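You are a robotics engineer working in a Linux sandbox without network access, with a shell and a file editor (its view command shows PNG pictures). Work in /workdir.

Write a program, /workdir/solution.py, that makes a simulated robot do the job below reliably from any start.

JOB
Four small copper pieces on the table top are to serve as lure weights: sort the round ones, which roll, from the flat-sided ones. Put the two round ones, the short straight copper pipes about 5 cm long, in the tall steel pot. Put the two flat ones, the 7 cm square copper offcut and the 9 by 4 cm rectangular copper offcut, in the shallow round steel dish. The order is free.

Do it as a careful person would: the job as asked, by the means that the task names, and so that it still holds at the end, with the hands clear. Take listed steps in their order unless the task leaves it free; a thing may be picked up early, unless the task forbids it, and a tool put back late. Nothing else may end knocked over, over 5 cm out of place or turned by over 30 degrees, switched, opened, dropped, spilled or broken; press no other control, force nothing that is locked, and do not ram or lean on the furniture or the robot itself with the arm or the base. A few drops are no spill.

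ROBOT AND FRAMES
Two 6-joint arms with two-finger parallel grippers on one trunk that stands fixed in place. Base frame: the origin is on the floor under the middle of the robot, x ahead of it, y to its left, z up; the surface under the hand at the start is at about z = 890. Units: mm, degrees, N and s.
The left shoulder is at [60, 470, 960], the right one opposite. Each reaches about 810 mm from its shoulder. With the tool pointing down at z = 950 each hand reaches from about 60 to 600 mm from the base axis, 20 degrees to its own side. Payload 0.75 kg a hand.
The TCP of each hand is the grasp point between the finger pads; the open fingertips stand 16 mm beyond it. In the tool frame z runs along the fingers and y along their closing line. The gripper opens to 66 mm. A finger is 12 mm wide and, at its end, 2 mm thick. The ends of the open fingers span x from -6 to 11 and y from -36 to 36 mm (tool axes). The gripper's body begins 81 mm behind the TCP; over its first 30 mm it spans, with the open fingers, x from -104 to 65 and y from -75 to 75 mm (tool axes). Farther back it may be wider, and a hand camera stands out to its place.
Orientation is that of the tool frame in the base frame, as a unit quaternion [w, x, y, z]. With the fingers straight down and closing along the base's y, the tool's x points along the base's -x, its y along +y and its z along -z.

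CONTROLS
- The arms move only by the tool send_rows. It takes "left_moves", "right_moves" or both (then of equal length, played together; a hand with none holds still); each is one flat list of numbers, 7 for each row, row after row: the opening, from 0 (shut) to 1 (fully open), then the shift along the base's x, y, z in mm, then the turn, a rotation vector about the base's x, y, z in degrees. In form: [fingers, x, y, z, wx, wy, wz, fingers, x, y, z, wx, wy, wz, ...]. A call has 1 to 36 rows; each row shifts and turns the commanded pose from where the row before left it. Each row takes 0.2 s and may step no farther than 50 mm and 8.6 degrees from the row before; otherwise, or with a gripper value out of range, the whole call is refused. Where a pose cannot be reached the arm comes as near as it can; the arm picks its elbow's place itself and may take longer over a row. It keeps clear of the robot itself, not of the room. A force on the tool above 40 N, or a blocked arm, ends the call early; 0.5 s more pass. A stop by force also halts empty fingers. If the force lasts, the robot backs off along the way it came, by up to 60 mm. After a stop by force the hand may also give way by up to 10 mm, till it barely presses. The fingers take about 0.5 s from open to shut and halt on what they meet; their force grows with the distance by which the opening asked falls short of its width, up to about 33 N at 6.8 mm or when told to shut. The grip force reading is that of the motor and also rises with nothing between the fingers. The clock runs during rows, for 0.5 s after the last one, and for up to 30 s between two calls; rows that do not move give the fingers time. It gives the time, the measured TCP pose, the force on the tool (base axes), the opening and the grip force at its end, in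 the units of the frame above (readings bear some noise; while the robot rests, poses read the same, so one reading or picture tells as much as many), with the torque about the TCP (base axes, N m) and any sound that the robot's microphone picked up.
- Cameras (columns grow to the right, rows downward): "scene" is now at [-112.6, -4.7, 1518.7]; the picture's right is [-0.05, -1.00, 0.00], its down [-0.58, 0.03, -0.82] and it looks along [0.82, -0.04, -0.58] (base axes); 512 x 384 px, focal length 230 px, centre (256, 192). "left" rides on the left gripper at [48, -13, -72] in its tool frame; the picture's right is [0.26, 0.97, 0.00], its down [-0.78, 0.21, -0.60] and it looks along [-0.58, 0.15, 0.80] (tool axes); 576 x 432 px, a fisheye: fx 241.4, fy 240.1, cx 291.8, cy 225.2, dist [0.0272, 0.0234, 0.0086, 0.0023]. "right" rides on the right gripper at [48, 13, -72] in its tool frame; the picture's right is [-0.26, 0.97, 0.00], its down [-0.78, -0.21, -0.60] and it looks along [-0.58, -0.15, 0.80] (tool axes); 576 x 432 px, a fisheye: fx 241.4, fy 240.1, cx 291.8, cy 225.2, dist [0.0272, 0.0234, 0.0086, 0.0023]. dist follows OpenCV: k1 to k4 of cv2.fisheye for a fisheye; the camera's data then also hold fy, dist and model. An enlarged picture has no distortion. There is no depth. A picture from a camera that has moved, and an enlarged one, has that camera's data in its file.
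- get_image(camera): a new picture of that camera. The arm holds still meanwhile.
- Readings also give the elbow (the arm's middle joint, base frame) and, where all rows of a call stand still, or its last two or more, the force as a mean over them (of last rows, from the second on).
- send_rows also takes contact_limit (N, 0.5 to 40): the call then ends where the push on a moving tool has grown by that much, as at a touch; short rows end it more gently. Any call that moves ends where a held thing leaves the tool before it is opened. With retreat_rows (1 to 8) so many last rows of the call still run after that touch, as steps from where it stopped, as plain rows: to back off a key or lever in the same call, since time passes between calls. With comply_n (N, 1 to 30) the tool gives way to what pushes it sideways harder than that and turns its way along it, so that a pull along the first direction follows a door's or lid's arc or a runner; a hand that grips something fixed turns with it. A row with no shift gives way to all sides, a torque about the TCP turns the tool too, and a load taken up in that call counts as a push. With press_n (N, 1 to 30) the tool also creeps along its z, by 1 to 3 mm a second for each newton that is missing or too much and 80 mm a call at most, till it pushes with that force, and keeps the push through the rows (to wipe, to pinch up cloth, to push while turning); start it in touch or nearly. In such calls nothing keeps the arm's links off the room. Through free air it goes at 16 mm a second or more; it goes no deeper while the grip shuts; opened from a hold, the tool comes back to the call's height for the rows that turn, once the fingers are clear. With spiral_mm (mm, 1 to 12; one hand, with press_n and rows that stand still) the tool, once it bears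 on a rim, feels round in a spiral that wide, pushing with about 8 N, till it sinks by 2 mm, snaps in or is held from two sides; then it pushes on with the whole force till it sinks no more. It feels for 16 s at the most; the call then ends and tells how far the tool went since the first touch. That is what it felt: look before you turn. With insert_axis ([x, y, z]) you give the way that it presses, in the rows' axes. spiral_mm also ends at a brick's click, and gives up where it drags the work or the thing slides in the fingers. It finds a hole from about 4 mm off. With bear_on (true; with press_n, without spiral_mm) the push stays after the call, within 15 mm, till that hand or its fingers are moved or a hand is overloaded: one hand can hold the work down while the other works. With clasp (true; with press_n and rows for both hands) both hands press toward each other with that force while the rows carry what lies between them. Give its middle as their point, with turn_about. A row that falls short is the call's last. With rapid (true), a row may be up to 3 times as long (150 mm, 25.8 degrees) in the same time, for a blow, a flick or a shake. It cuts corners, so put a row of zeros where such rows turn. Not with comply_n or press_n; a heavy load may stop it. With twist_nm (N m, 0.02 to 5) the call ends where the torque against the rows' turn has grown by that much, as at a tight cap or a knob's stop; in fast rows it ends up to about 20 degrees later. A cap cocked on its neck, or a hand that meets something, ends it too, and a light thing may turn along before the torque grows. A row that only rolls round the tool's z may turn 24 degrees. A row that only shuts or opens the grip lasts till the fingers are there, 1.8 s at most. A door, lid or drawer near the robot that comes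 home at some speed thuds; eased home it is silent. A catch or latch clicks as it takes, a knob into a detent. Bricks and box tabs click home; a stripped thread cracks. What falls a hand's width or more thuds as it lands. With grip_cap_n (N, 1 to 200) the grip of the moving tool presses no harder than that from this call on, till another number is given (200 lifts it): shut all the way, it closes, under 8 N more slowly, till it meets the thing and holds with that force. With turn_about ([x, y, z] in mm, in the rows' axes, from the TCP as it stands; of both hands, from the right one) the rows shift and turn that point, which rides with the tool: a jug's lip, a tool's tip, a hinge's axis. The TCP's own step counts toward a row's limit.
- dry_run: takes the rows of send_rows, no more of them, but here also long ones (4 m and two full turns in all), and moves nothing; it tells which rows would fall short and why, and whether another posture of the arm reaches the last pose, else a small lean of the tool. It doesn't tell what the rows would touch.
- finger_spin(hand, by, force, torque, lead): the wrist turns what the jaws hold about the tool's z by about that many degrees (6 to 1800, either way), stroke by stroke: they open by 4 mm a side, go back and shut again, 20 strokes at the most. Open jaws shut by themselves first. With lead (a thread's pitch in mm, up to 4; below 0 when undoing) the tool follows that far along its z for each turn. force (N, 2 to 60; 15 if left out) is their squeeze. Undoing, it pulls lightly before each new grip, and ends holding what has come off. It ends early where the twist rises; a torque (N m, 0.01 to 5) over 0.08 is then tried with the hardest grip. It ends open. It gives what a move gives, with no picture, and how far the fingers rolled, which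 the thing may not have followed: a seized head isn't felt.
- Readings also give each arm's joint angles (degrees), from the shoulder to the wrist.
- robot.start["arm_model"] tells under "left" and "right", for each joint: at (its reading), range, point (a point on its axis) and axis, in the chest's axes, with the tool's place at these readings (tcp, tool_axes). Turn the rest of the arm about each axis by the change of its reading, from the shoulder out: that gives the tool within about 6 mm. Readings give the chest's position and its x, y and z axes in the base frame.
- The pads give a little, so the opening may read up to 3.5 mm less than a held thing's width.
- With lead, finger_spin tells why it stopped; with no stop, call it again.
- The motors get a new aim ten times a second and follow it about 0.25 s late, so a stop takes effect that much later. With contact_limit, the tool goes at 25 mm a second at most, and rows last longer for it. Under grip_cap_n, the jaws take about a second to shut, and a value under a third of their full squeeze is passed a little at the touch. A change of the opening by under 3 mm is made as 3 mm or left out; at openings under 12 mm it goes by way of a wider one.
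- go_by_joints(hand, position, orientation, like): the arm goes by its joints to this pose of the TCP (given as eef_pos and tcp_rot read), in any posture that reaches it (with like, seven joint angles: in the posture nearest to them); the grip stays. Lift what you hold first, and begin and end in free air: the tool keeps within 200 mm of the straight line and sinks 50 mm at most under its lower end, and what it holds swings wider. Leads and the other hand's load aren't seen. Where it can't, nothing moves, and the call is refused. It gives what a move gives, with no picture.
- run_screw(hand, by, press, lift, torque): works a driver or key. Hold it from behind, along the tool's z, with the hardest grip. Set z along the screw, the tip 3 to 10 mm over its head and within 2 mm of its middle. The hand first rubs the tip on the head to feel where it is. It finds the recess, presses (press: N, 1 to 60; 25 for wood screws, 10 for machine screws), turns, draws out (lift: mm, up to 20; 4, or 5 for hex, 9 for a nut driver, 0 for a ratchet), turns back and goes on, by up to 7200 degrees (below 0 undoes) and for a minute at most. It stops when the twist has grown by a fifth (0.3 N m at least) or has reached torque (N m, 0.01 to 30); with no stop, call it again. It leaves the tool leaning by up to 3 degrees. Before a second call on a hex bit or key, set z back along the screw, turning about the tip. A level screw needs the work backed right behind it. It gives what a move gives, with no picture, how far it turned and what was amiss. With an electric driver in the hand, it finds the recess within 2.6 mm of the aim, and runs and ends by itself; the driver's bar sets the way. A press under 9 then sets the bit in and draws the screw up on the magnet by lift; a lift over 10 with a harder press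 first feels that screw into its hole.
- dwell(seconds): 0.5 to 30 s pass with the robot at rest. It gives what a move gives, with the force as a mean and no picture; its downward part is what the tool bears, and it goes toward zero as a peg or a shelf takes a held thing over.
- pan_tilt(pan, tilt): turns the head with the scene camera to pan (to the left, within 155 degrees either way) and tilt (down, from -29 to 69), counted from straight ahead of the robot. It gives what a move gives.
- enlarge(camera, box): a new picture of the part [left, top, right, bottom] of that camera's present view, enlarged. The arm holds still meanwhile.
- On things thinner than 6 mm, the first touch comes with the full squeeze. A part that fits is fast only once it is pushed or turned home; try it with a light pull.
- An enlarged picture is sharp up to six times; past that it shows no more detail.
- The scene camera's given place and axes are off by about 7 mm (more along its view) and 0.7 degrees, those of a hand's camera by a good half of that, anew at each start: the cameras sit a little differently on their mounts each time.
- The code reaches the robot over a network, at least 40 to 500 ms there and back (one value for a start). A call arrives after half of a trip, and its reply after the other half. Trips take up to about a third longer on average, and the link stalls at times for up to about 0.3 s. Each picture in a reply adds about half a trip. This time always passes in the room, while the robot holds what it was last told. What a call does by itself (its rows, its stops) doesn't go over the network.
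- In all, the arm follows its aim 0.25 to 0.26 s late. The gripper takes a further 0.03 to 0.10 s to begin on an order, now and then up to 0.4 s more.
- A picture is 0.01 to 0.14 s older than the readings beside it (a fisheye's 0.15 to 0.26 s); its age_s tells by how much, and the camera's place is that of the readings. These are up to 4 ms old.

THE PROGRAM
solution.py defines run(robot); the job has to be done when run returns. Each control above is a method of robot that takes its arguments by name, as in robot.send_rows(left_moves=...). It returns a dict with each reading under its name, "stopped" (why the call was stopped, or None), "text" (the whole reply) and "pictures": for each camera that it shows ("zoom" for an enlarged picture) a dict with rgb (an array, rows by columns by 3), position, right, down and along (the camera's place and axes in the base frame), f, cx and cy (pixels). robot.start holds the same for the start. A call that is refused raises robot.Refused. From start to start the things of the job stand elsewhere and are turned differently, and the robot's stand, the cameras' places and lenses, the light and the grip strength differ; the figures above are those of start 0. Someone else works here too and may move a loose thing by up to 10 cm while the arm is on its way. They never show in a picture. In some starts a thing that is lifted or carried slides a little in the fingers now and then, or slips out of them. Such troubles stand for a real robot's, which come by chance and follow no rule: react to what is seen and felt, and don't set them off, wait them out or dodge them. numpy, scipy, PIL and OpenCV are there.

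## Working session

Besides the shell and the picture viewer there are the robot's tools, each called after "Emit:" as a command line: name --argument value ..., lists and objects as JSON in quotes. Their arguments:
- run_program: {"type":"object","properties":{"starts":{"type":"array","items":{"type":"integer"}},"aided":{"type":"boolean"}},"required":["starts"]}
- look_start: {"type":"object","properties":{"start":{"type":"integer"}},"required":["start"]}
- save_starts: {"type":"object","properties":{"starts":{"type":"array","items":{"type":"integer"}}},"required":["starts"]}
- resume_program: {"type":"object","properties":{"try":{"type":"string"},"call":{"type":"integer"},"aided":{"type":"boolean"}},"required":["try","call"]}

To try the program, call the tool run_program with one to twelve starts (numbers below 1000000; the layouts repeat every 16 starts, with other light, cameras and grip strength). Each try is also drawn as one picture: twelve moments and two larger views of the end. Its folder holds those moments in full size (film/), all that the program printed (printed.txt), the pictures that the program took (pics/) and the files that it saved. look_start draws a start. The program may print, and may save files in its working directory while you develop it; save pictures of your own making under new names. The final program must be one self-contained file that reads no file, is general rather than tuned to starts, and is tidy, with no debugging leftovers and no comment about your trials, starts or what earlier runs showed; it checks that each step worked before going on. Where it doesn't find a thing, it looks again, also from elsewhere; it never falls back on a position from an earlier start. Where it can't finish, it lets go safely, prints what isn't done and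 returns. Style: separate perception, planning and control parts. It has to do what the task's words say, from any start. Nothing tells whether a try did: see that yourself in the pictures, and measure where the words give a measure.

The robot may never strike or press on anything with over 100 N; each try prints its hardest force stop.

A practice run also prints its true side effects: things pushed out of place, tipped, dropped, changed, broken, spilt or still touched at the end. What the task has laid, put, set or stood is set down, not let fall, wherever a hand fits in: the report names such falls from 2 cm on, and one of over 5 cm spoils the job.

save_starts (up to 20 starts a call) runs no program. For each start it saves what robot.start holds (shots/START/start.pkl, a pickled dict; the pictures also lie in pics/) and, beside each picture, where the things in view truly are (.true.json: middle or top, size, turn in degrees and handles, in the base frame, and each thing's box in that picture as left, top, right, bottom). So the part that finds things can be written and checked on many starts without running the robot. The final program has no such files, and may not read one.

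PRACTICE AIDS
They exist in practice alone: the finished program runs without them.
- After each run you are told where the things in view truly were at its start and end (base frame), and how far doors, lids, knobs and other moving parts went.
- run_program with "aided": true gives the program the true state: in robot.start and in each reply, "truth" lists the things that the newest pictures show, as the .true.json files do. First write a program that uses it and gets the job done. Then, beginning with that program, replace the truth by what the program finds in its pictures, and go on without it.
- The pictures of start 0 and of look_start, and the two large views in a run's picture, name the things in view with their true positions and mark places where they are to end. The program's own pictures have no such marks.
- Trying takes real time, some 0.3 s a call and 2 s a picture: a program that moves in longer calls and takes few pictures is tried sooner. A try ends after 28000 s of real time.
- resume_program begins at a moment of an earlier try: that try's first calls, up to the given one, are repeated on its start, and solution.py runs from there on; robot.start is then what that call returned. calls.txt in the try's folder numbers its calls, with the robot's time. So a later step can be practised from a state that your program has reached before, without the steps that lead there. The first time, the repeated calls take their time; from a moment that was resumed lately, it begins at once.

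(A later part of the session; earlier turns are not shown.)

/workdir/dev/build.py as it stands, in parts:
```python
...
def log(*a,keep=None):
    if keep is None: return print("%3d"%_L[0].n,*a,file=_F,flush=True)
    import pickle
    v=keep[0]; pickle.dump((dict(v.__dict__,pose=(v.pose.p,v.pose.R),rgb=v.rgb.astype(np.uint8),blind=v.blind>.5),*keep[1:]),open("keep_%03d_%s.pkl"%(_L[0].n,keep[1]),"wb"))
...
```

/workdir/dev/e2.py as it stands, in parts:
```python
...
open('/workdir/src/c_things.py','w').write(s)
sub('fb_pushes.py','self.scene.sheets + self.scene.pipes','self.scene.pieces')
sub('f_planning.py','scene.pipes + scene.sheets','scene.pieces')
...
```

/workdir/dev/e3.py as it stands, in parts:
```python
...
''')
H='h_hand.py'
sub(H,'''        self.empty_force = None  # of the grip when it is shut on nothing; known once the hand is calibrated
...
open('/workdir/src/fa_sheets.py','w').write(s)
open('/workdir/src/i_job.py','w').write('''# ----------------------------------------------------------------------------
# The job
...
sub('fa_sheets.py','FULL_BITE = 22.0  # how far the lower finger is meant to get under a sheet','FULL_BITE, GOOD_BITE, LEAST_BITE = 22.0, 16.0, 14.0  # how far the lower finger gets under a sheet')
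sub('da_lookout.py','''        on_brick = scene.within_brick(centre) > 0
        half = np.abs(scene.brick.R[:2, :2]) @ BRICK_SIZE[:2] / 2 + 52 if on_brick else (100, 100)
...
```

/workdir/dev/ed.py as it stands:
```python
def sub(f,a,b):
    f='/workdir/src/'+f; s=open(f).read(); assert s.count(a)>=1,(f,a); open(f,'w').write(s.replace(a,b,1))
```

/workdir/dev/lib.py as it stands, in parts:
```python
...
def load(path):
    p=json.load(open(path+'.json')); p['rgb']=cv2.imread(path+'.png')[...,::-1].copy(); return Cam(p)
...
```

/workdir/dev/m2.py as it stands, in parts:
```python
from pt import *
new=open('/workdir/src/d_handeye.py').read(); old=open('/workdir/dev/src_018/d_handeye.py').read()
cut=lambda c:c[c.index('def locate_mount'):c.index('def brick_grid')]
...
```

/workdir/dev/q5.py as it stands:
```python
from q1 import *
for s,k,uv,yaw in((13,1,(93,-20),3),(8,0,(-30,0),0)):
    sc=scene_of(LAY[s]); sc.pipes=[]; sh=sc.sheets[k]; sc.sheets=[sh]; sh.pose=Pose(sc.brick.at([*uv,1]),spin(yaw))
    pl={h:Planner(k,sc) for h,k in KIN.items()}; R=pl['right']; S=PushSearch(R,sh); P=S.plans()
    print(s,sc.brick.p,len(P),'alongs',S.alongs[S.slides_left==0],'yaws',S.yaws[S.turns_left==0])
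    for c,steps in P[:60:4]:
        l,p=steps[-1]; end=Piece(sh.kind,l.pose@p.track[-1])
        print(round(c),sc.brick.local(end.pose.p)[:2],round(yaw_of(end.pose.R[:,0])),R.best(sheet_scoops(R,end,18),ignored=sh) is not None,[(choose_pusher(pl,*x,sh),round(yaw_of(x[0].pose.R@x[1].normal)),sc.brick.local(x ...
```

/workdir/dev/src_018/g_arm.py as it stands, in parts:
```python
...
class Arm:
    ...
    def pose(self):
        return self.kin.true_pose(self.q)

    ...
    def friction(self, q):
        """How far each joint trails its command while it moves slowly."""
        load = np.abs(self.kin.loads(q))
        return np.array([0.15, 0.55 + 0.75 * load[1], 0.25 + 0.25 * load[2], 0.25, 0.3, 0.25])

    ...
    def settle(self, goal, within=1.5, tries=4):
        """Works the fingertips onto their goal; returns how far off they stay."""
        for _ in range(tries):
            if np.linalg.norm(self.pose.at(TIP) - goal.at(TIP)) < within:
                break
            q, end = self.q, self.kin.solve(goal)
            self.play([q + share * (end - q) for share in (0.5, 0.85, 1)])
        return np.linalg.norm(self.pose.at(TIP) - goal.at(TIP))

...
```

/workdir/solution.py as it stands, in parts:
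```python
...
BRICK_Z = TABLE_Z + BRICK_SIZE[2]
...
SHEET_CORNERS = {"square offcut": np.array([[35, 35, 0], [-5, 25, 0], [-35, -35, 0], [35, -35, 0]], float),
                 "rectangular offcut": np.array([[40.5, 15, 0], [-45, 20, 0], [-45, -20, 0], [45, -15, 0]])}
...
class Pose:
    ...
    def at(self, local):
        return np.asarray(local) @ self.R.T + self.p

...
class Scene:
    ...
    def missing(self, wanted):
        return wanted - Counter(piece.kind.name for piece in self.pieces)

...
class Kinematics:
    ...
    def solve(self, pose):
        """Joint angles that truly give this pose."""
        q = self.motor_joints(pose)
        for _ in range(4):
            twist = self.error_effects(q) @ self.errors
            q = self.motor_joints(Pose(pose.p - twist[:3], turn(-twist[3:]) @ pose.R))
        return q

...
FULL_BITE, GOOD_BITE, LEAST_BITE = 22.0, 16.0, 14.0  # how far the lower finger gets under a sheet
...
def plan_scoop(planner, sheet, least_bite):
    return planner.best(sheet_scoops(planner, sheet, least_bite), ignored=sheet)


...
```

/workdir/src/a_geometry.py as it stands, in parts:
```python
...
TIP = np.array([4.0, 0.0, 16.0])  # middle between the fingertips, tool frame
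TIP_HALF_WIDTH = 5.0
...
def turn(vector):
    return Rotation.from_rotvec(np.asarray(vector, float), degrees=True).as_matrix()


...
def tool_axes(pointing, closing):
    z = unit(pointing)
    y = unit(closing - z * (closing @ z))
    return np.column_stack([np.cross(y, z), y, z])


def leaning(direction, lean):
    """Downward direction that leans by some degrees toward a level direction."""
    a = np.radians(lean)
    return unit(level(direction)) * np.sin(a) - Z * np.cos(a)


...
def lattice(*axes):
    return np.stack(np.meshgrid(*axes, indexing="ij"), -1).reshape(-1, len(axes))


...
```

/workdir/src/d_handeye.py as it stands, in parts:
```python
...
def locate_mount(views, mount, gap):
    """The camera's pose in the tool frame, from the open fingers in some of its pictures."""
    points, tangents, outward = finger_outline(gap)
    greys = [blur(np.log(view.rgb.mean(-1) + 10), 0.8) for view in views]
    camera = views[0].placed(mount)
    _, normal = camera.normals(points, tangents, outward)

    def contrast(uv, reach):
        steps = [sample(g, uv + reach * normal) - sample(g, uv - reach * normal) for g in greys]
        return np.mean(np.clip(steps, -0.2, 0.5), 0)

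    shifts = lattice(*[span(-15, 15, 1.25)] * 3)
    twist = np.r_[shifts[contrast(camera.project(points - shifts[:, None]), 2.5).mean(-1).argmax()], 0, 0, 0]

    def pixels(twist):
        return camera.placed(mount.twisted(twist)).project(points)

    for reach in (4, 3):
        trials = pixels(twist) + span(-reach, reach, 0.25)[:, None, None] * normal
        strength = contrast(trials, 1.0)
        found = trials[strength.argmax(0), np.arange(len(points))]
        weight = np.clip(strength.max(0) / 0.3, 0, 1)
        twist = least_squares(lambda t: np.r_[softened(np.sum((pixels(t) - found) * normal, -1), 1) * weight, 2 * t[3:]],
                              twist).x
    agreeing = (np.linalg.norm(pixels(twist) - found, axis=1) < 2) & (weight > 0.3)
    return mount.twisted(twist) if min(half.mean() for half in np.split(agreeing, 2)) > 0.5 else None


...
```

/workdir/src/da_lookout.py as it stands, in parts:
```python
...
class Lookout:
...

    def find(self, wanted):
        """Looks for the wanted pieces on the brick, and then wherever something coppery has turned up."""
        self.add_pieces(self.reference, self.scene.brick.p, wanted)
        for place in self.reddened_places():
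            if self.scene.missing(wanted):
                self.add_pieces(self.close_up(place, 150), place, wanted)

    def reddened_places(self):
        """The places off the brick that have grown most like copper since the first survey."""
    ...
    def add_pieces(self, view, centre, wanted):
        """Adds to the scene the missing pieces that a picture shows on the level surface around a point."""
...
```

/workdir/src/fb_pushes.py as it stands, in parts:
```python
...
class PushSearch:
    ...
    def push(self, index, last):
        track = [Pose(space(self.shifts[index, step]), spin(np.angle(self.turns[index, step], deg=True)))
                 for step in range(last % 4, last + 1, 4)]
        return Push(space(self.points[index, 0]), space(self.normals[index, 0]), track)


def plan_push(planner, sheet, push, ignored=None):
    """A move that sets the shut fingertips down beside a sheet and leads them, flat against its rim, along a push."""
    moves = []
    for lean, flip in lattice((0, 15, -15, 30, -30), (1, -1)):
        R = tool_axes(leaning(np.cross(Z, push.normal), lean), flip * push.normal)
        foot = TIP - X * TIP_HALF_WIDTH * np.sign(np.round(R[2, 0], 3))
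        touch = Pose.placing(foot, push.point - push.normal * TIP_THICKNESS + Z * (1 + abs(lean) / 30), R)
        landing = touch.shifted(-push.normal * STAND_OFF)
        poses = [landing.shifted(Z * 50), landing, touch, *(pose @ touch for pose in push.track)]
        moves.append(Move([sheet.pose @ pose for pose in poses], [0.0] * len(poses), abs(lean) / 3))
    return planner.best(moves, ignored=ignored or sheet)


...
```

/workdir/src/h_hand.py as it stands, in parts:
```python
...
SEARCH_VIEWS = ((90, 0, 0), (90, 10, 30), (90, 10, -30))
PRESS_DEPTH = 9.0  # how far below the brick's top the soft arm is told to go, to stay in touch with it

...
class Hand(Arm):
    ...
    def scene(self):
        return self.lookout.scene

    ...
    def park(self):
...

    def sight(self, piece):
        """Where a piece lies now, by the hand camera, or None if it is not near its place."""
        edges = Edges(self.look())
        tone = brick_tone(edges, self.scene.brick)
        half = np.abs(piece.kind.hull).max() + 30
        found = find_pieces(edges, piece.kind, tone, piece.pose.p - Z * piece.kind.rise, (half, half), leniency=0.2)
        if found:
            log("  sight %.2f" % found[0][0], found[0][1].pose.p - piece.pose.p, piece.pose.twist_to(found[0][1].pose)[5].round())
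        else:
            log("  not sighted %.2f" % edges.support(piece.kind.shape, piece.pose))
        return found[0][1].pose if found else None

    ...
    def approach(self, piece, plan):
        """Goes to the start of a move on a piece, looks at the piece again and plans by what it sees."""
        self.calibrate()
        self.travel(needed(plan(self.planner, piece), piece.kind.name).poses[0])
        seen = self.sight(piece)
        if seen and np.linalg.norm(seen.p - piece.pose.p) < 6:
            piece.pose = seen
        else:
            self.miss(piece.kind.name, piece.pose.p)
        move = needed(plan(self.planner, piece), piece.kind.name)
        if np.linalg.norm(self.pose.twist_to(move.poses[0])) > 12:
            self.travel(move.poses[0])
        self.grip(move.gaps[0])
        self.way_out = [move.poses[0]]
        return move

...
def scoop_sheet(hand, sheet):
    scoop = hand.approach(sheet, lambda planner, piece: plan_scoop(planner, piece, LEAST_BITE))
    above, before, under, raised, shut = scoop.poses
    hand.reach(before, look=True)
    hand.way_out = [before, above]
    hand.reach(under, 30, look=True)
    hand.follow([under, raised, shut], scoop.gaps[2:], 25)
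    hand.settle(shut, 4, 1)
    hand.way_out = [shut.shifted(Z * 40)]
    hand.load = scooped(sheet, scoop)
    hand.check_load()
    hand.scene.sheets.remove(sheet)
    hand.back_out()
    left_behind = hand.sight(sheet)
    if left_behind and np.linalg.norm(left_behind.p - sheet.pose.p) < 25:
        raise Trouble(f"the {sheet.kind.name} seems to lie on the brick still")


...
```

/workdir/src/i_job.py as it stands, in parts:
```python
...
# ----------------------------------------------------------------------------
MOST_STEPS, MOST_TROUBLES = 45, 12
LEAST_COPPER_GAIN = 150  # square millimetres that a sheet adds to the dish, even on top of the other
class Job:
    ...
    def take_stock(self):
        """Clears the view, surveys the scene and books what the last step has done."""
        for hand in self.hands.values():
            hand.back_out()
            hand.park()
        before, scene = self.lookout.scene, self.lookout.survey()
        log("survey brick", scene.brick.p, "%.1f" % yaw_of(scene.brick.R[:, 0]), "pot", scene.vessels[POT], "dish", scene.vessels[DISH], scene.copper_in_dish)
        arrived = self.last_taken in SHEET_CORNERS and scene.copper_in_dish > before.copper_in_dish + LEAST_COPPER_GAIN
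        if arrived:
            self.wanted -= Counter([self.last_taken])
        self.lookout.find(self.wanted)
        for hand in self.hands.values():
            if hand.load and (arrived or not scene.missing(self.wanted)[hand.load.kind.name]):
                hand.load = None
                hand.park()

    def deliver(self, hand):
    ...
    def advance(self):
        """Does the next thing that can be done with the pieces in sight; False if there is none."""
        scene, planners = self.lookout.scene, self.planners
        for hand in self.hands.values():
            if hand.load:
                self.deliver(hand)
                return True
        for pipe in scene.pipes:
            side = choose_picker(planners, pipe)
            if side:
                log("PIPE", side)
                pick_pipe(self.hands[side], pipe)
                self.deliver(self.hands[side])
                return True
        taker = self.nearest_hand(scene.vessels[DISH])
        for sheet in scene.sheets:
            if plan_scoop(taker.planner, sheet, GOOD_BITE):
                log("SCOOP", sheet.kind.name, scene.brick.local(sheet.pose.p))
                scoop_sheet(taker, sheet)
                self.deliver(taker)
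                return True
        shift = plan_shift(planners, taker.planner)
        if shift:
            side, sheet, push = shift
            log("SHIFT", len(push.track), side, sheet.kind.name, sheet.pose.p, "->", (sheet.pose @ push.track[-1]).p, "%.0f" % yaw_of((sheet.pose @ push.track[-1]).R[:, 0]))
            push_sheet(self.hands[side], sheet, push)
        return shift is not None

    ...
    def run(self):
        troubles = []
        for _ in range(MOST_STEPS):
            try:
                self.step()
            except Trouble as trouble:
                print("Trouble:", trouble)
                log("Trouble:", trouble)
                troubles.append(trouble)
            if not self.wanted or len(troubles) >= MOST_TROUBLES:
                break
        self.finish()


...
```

```bash
cd /workdir/dev; cat > e4.py <<'E'
from ed import sub
sub('fb_pushes.py','''    moves = []
    for lean, flip in lattice((0, 15, -15, 30, -30), (1, -1)):
        R = tool_axes(leaning(np.cross(Z, push.normal), lean), flip * push.normal)
''','''    moves, along_rim = [], np.cross(Z, push.normal)
    for lean, over_sheet, flip in lattice((0, 15, -15, 30, -30), (0, 10, 20), (1, -1)):
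        R = turn(over_sheet * along_rim) @ tool_axes(leaning(along_rim, lean), flip * push.normal)
''')
sub('fb_pushes.py','''        foot = TIP - X * TIP_HALF_WIDTH * np.sign(np.round(R[2, 0], 3))
''','''        foot = TIP - X * TIP_HALF_WIDTH * np.sign(np.round(R[2, 0], 3))
''')
sub('fb_pushes.py','abs(lean) / 3))','abs(lean) / 3 + over_sheet / 2))')
sub('h_hand.py','PRESS_DEPTH = 9.0','PRESS_DEPTH = 7.0')
sub('d_handeye.py','np.split(agreeing, 2)) > 0.5','np.split(agreeing, 2)) > 0.45')
E
python3 e4.py; python3 build.py; cat pt.py | head -20; python3 q5.py | cut -c1-200 | head -40
```

```text
import sys,time,os; sys.path.insert(0,'/workdir/dev')
from exp import *
from mont import mont
def data():
    for f in sorted(glob.glob('/workdir/data/*.pkl'),key=lambda f:int(os.path.basename(f)[:-4])):
        yield int(os.path.basename(f)[:-4]),pickle.load(open(f,'rb'))
def draw(view,items,img=None,k=2):
    im=cv2.resize(view.rgb.astype(np.uint8)[...,::-1],None,fx=k,fy=k,interpolation=cv2.INTER_CUBIC) if img is None else img
    for shape,pose,col in items:
        for u in view.project(outline_of(shape,pose,view)[0]): cv2.circle(im,tuple(int(v) for v in np.round((u+.5)*k-.5)),1,col,-1)
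    return im
def tpose(t,z,dy=0): return Pose(np.array([*t['centre'][:2],z],float),spin(t['yaw']+dy))
import json
def loadv(path):
    p=json.load(open(path+'.json')); p['rgb']=cv2.imread(path+'.png')[...,::-1].copy(); return View(p)
P=lambda d:Pose(d['p'],d['R'])
LAY=pickle.load(open('/workdir/dev/layouts.pkl','rb'))
if __name__=='__main__':
  for s,D in data():
    T=D['truth']; v=View(D['wide']); t0=time.time(); out=[s]
13 [440.  75. 922.] 94 alongs [-90. -80. -70. -60. -50. -40. -30. -20. -10.   0.  10.  20.  30.  40.  50.  60.  70.  80.  90. 100.] yaws [-124. -120. -116. -112. -108. -104. -100.  -96.  -92.  -88.  -
   96.  100.  104.  108.  112.  116.  120.  124.]
63 [ 98.1 -43.3] 5 True [('left', -168, [82.0, 24.0])]
115 [100.6 -43.4] 2 True [('left', -90, [75.0, -27.0]), ('left', -167, [88.0, 25.0])]
125 [ 98.8 -40.4] 7 True [('left', -168, [82.0, 24.0]), ('left', -89, [81.0, -77.0])]
156 [ 85.  -39.1] -25 True [('left', -168, [92.0, 26.0]), ('right', 87, [111.0, -78.0])]
164 [101.1 -43.3] 5 True [('left', -168, [82.0, 24.0]), ('right', -89, [80.0, -44.0]), ('left', -166, [88.0, 3.0])]
174 [ 90.2 -43.3] -12 True [('right', -168, [95.0, 27.0]), ('right', 88, [111.0, -71.0]), ('right', 176, [93.0, 11.0])]
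183 [ 95.2 -43.3] -25 True [('left', -168, [92.0, 26.0]), ('right', 87, [112.0, -71.0]), ('left', -109, [82.0, -8.0])]
197 [100.9 -42.7] -27 True [('right', -168, [95.0, 27.0]), ('right', 88, [111.0, -71.0]), ('left', -121, [68.0, -23.0])]
208 [ 70.2 -43.6] -34 True [('left', -168, [82.0, 24.0]), ('right', 98, [119.0, -70.0]), ('right', 154, [93.0, 6.0])]
218 [ 99.9 -42.2] 0 True [('left', -90, [75.0, -38.0]), ('left', -166, [83.0, 24.0]), ('right', -166, [100.0, 22.0]), ('left', -168, [92.0, 18.0])]
224 [ 89.9 -42.7] -15 True [('right', -168, [95.0, 27.0]), ('right', 88, [111.0, -71.0]), ('right', 176, [102.0, 10.0]), ('right', 173, [97.0, 5.0])]
234 [ 98.9 -43.7] -27 True [('right', -168, [95.0, 27.0]), ('right', 88, [111.0, -71.0]), ('right', 176, [102.0, 10.0]), ('left', -108, [81.0, -10.0])]
242 [ 99.6 -41.1] 7 True [('left', -168, [86.0, 25.0]), ('left', -170, [86.0, 10.0]), ('right', 95, [118.0, -75.0]), ('left', -101, [67.0, -72.0])]
252 [ 74.2 -43.2] -19 True [('left', -168, [82.0, 24.0]), ('right', 98, [119.0, -70.0]), ('right', 76, [100.0, -49.0]), ('right', 169, [82.0, 8.0])]
268 [ 98.3 -43.9] -6 True [('right', -168, [95.0, 27.0]), ('right', -99, [77.0, -32.0]), ('right', -177, [94.0, 10.0]), ('right', -177, [94.0, 7.0]), ('right', -177, [104.0, 5.0])]
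8 [303.  40. 922.] 105 alongs [-100.  -90.  -80.  -70.  -60.  -50.  -40.  -30.  -20.  -10.    0.   10.   20.   30.   40.   50.   60.   70.   80.   90.  100.] yaws [-168. -164. -160. -156. -152. -148. 
85 [-37.1 -43.8] -18 True [('left', 180, [-22.0, 27.0])]
110 [-43.4 -38.2] -39 True [('left', 180, [-11.0, 27.0])]
137 [-34.  -43.9] -27 True [('left', 180, [-18.0, 27.0]), ('left', -102, [-71.0, -34.0])]
138 [-44.5 -43.3] -28 True [('left', 180, [-11.0, 27.0]), ('left', 154, [-23.0, -3.0])]
140 [-42.9 -41.9] -35 True [('left', 180, [-15.0, 27.0]), ('left', 153, [-9.0, -19.0])]
144 [-19.6 -43.2] -14 True [('left', 180, [-25.0, 27.0]), ('left', -86, [-67.0, -40.0])]
146 [-18.7 -41.9] -35 True [('left', 180, [-22.0, 27.0]), ('left', -92, [-67.0, -15.0])]
186 [-40.8 -43.7] -27 True [('left', 180, [-15.0, 27.0]), ('left', 165, [-21.0, 6.0]), ('left', 161, [-11.0, -16.0])]
190 [-27.9 -42.3] -30 True [('left', 180, [-18.0, 27.0]), ('left', 160, [-12.0, -13.0]), ('left', -101, [-69.0, -25.0])]
192 [-43.1 -43.9] -35 True [('left', 180, [-22.0, 27.0]), ('left', 175, [-9.0, 15.0]), ('left', 145, [-25.0, -20.0])]
193 [-19.9 -43.4] -15 True [('left', 180, [-25.0, 27.0]), ('left', -86, [-67.0, -37.0]), ('left', -90, [-59.0, -41.0])]
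195 [-53.5 -42.7] -36 True [('left', 90, [-1.0, -36.0]), ('left', 171, [-19.0, 25.0]), ('left', 148, [-27.0, -17.0])]
236 [-40.9 -43.1] -28 True [('left', 180, [-18.0, 27.0]), ('left', 165, [-11.0, -3.0]), ('left', 163, [-5.0, -8.0]), ('left', 154, [-21.0, -13.0])]
240 [-28.2 -42.1] -30 True [('left', 180, [-18.0, 27.0]), ('left', 160, [-12.0, -13.0]), ('left', -101, [-70.0, -31.0]), ('left', -102, [-65.0, -22.0])]
242 [-18.7 -43.6] -26 True [('left', 180, [-22.0, 27.0]), ('left', 165, [-26.0, -10.0]), ('left', 165, [-27.0, -13.0]), ('left', -91, [-69.0, -28.0])]
```

```bash
cd /workdir; grep -h -B6 "does not get to its place" runs/02*/log.txt runs/019*/log.txt runs/018*/log.txt | cut -c1-170 | head -70; grep -h "reach miss" runs/020*/log.txt | awk '{print $4}' | sort -n | awk '{a[NR]=$1} END{print NR, a[int(NR*.5)], a[int(NR*.9)], a[int(NR*.97)], a[NR]}'
```

```text
 98 SHIFT 3 right square offcut [425.9  74.5 923. ] -> [398.9  98.3 923. ] -42
 99   at right [458.4  53.  963.1] q [54. 44. 42. -2. 63.  8.] F [-15.7, -22.8, -5.1]
100   fix [-0.3  1.2 -0.2] [-0.  -0.2  0. ]
100   sight 1.40 [ 0.1 -0.4  0. ] -0.0
101   at right [455.6  54.1 974.7] q [54. 44. 40. -2. 66.  8.] F [2.0, 2.2, -8.2]
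107   reach miss 6.5 [1.2 2.6 5.8] F [-14.8, -21.7, -4.1]
107 Trouble: the hand does not get to its place
--
127   sight 1.46 [ 0.  -0.3  0. ] 0.0
128   at right [312.7 111.6 994.6] q [ 86.  48.  49. -68.  74.   5.] F [2.1, 1.5, -7.3]
130   fix [-0.4  0.1 -0.5] [-0.1  0.  -0.1]
134   reach miss 2.4 [ 1.1 -1.5  1.5] F [-1.7, -21.2, 0.8]
136   fix [-0.   0.3 -0.4] [-0.1 -0.   0. ]
140   reach miss 8.5 [0.7 2.3 8.1] F [-3.4, -23.5, 0.6]
140 Trouble: the hand does not get to its place
91 1.1 1.6 2.9 6.5
```

```bash
cd /workdir; grep -l "does not get to its place" runs/02*/log.txt runs/019*/log.txt runs/018*/log.txt; d=$(dirname $(grep -l "reach miss 6.5" runs/02*/log.txt)); ls $d; sed -n 100,109p $d/calls.txt | cut -c1-400; grep -A22 "^ 98 SHIFT" $d/log.txt | cut -c1-170
```

```text
runs/020_start77/log.txt
runs/018_start59/log.txt
calls.txt
film
film.png
log.txt
pics
printed.txt
solution.py
100 203.4 s get_image
101 205.3 s send_rows
102 206.7 s send_rows
103 209.0 s send_rows
104 210.4 s send_rows
105 211.9 s send_rows
106 213.3 s send_rows
107 214.8 s send_rows
108 216.9 s send_rows
109 221.4 s send_rows
 98 SHIFT 3 right square offcut [425.9  74.5 923. ] -> [398.9  98.3 923. ] -42
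 99   at right [458.4  53.  963.1] q [54. 44. 42. -2. 63.  8.] F [-15.7, -22.8, -5.1]
100   fix [-0.3  1.2 -0.2] [-0.  -0.2  0. ]
100   sight 1.40 [ 0.1 -0.4  0. ] -0.0
101   at right [455.6  54.1 974.7] q [54. 44. 40. -2. 66.  8.] F [2.0, 2.2, -8.2]
107   reach miss 6.5 [1.2 2.6 5.8] F [-14.8, -21.7, -4.1]
107 Trouble: the hand does not get to its place
109   at right [ 297.9 -399.2 1128.9] q [ 17. -20.  94.  -0. 104.  20.] F [11.3, 5.3, 6.9]
114 survey brick [442.2  76.6 922. ] -89.7 pot [ 593.7   15.1 1005. ] dish [ 482.7 -143.2  932. ] 0
114   find square offcut False 1.47 [425.9  74.5 923. ] -40 922.0
115   series 1 cost 69
115 SHIFT 3 right square offcut [425.9  74.5 923. ] -> [398.9  98.3 923. ] -42
116   at right [457.7  53.5 962.1] q [54. 44. 43. -2. 63.  7.] F [-9.0, -12.6, -1.1]
117   fix [-0.3 -0.3 -0.8] [-0.2  0.  -0.1]
117   sight 1.39 [ 0.3 -0.1  0. ] -0.0
118   at right [455.5  53.1 975.6] q [54. 44. 40. -3. 66.  8.] F [1.0, 0.6, -8.0]
122   reach miss 0.7 [ 0.2 -0.5  0.5] F [-16.1, -20.4, -4.1]
123   landed [ 1.7  1.1 -3.3] F [8.1, 13.0, 14.1]
124   pressed [ 4.6 -2.  -0. ] F [-12.3, -24.3, -1.6]
125   pressed [ 0.1  1.3 -2.2] F [10.5, 17.9, -0.1]
127   at right [ 298.7 -399.1 1133.4] q [ 17. -20.  93.  -0. 105.  20.] F [10.8, 4.4, 7.3]
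132 survey brick [442.2  76.7 922. ] -89.7 pot [ 593.7   15.  1005. ] dish [ 482.7 -143.1  932. ] 0
132   find square offcut False 1.47 [398.5  99.3 923. ] -43 922.0
```

```bash
cd /workdir/dev; cat > e5.py <<'E'
from ed import sub
sub('i_job.py','''        arrived = self.last_taken in SHEET_CORNERS and scene.copper_in_dish > before.copper_in_dish + LEAST_COPPER_GAIN
        if arrived:
            self.wanted -= Counter([self.last_taken])
        self.lookout.find(self.wanted)
        for hand in self.hands.values():
            if hand.load and (arrived or not scene.missing(self.wanted)[hand.load.kind.name]):
                hand.load = None
                hand.park()
''','''        if self.last_taken in SHEET_CORNERS and scene.copper_in_dish > before.copper_in_dish + LEAST_COPPER_GAIN:
            self.wanted -= Counter([self.last_taken])
        self.lookout.find_on_brick(self.wanted)
        for hand in self.hands.values():
            if hand.load and any(sheet.kind.name == hand.load.kind.name for sheet in scene.sheets):
                hand.load = None
        self.lookout.find_strays(self.wanted - Counter(hand.load.kind.name for hand in self.hands.values() if hand.load))
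''')
sub('da_lookout.py','''    def find(self, wanted):
        """Looks for the wanted pieces on the brick, and then wherever something coppery has turned up."""
        self.add_pieces(self.reference, self.scene.brick.p, wanted)
        for place in self.reddened_places():
''','''    def find_on_brick(self, wanted):
        self.add_pieces(self.reference, self.scene.brick.p, wanted)

    def find_strays(self, wanted):
        """Looks for the pieces that are still missing wherever something coppery has turned up."""
        for place in self.reddened_places():
''')
sub('h_hand.py','def sight(self, piece):','def sight(self, piece, leniency):')
sub('h_hand.py','(half, half), leniency=0.2)','(half, half), 1, leniency)')
sub('h_hand.py','seen = self.sight(piece)','seen = self.sight(piece, leniency=0.2)')
sub('h_hand.py','left_behind = hand.sight(sheet)','left_behind = hand.sight(sheet, leniency=0.0)')
sub('i_job.py','if plan_scoop(taker.planner, sheet, GOOD_BITE):','if sheet.pose.p[2] > BRICK_Z and plan_scoop(taker.planner, sheet, GOOD_BITE):')
sub('i_job.py','''                troubles.append(trouble)
            if not self.wanted or len(troubles) >= MOST_TROUBLES:''','''                troubles[str(trouble)] += 1
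            if not self.wanted or max(troubles.values(), default=0) >= MOST_REPEATS:''')
sub('i_job.py','troubles = []','troubles = Counter()')
sub('i_job.py','MOST_STEPS, MOST_TROUBLES = 45, 12','MOST_STEPS, MOST_REPEATS = 45, 5')
sub('g_arm.py','''            q, end = self.q, self.kin.solve(goal)
''','''            q, end = self.q, self.kin.solve(goal)
            log("    settle", self.pose.at(TIP) - goal.at(TIP), "dq", (100 * (q - end)).round(), "fr", (100 * self.friction(q)).round())
''')
E
python3 e5.py; python3 build.py; python3 -c "import ast;ast.parse(open('/workdir/solution.py').read())"
```

```text
(no output)
```

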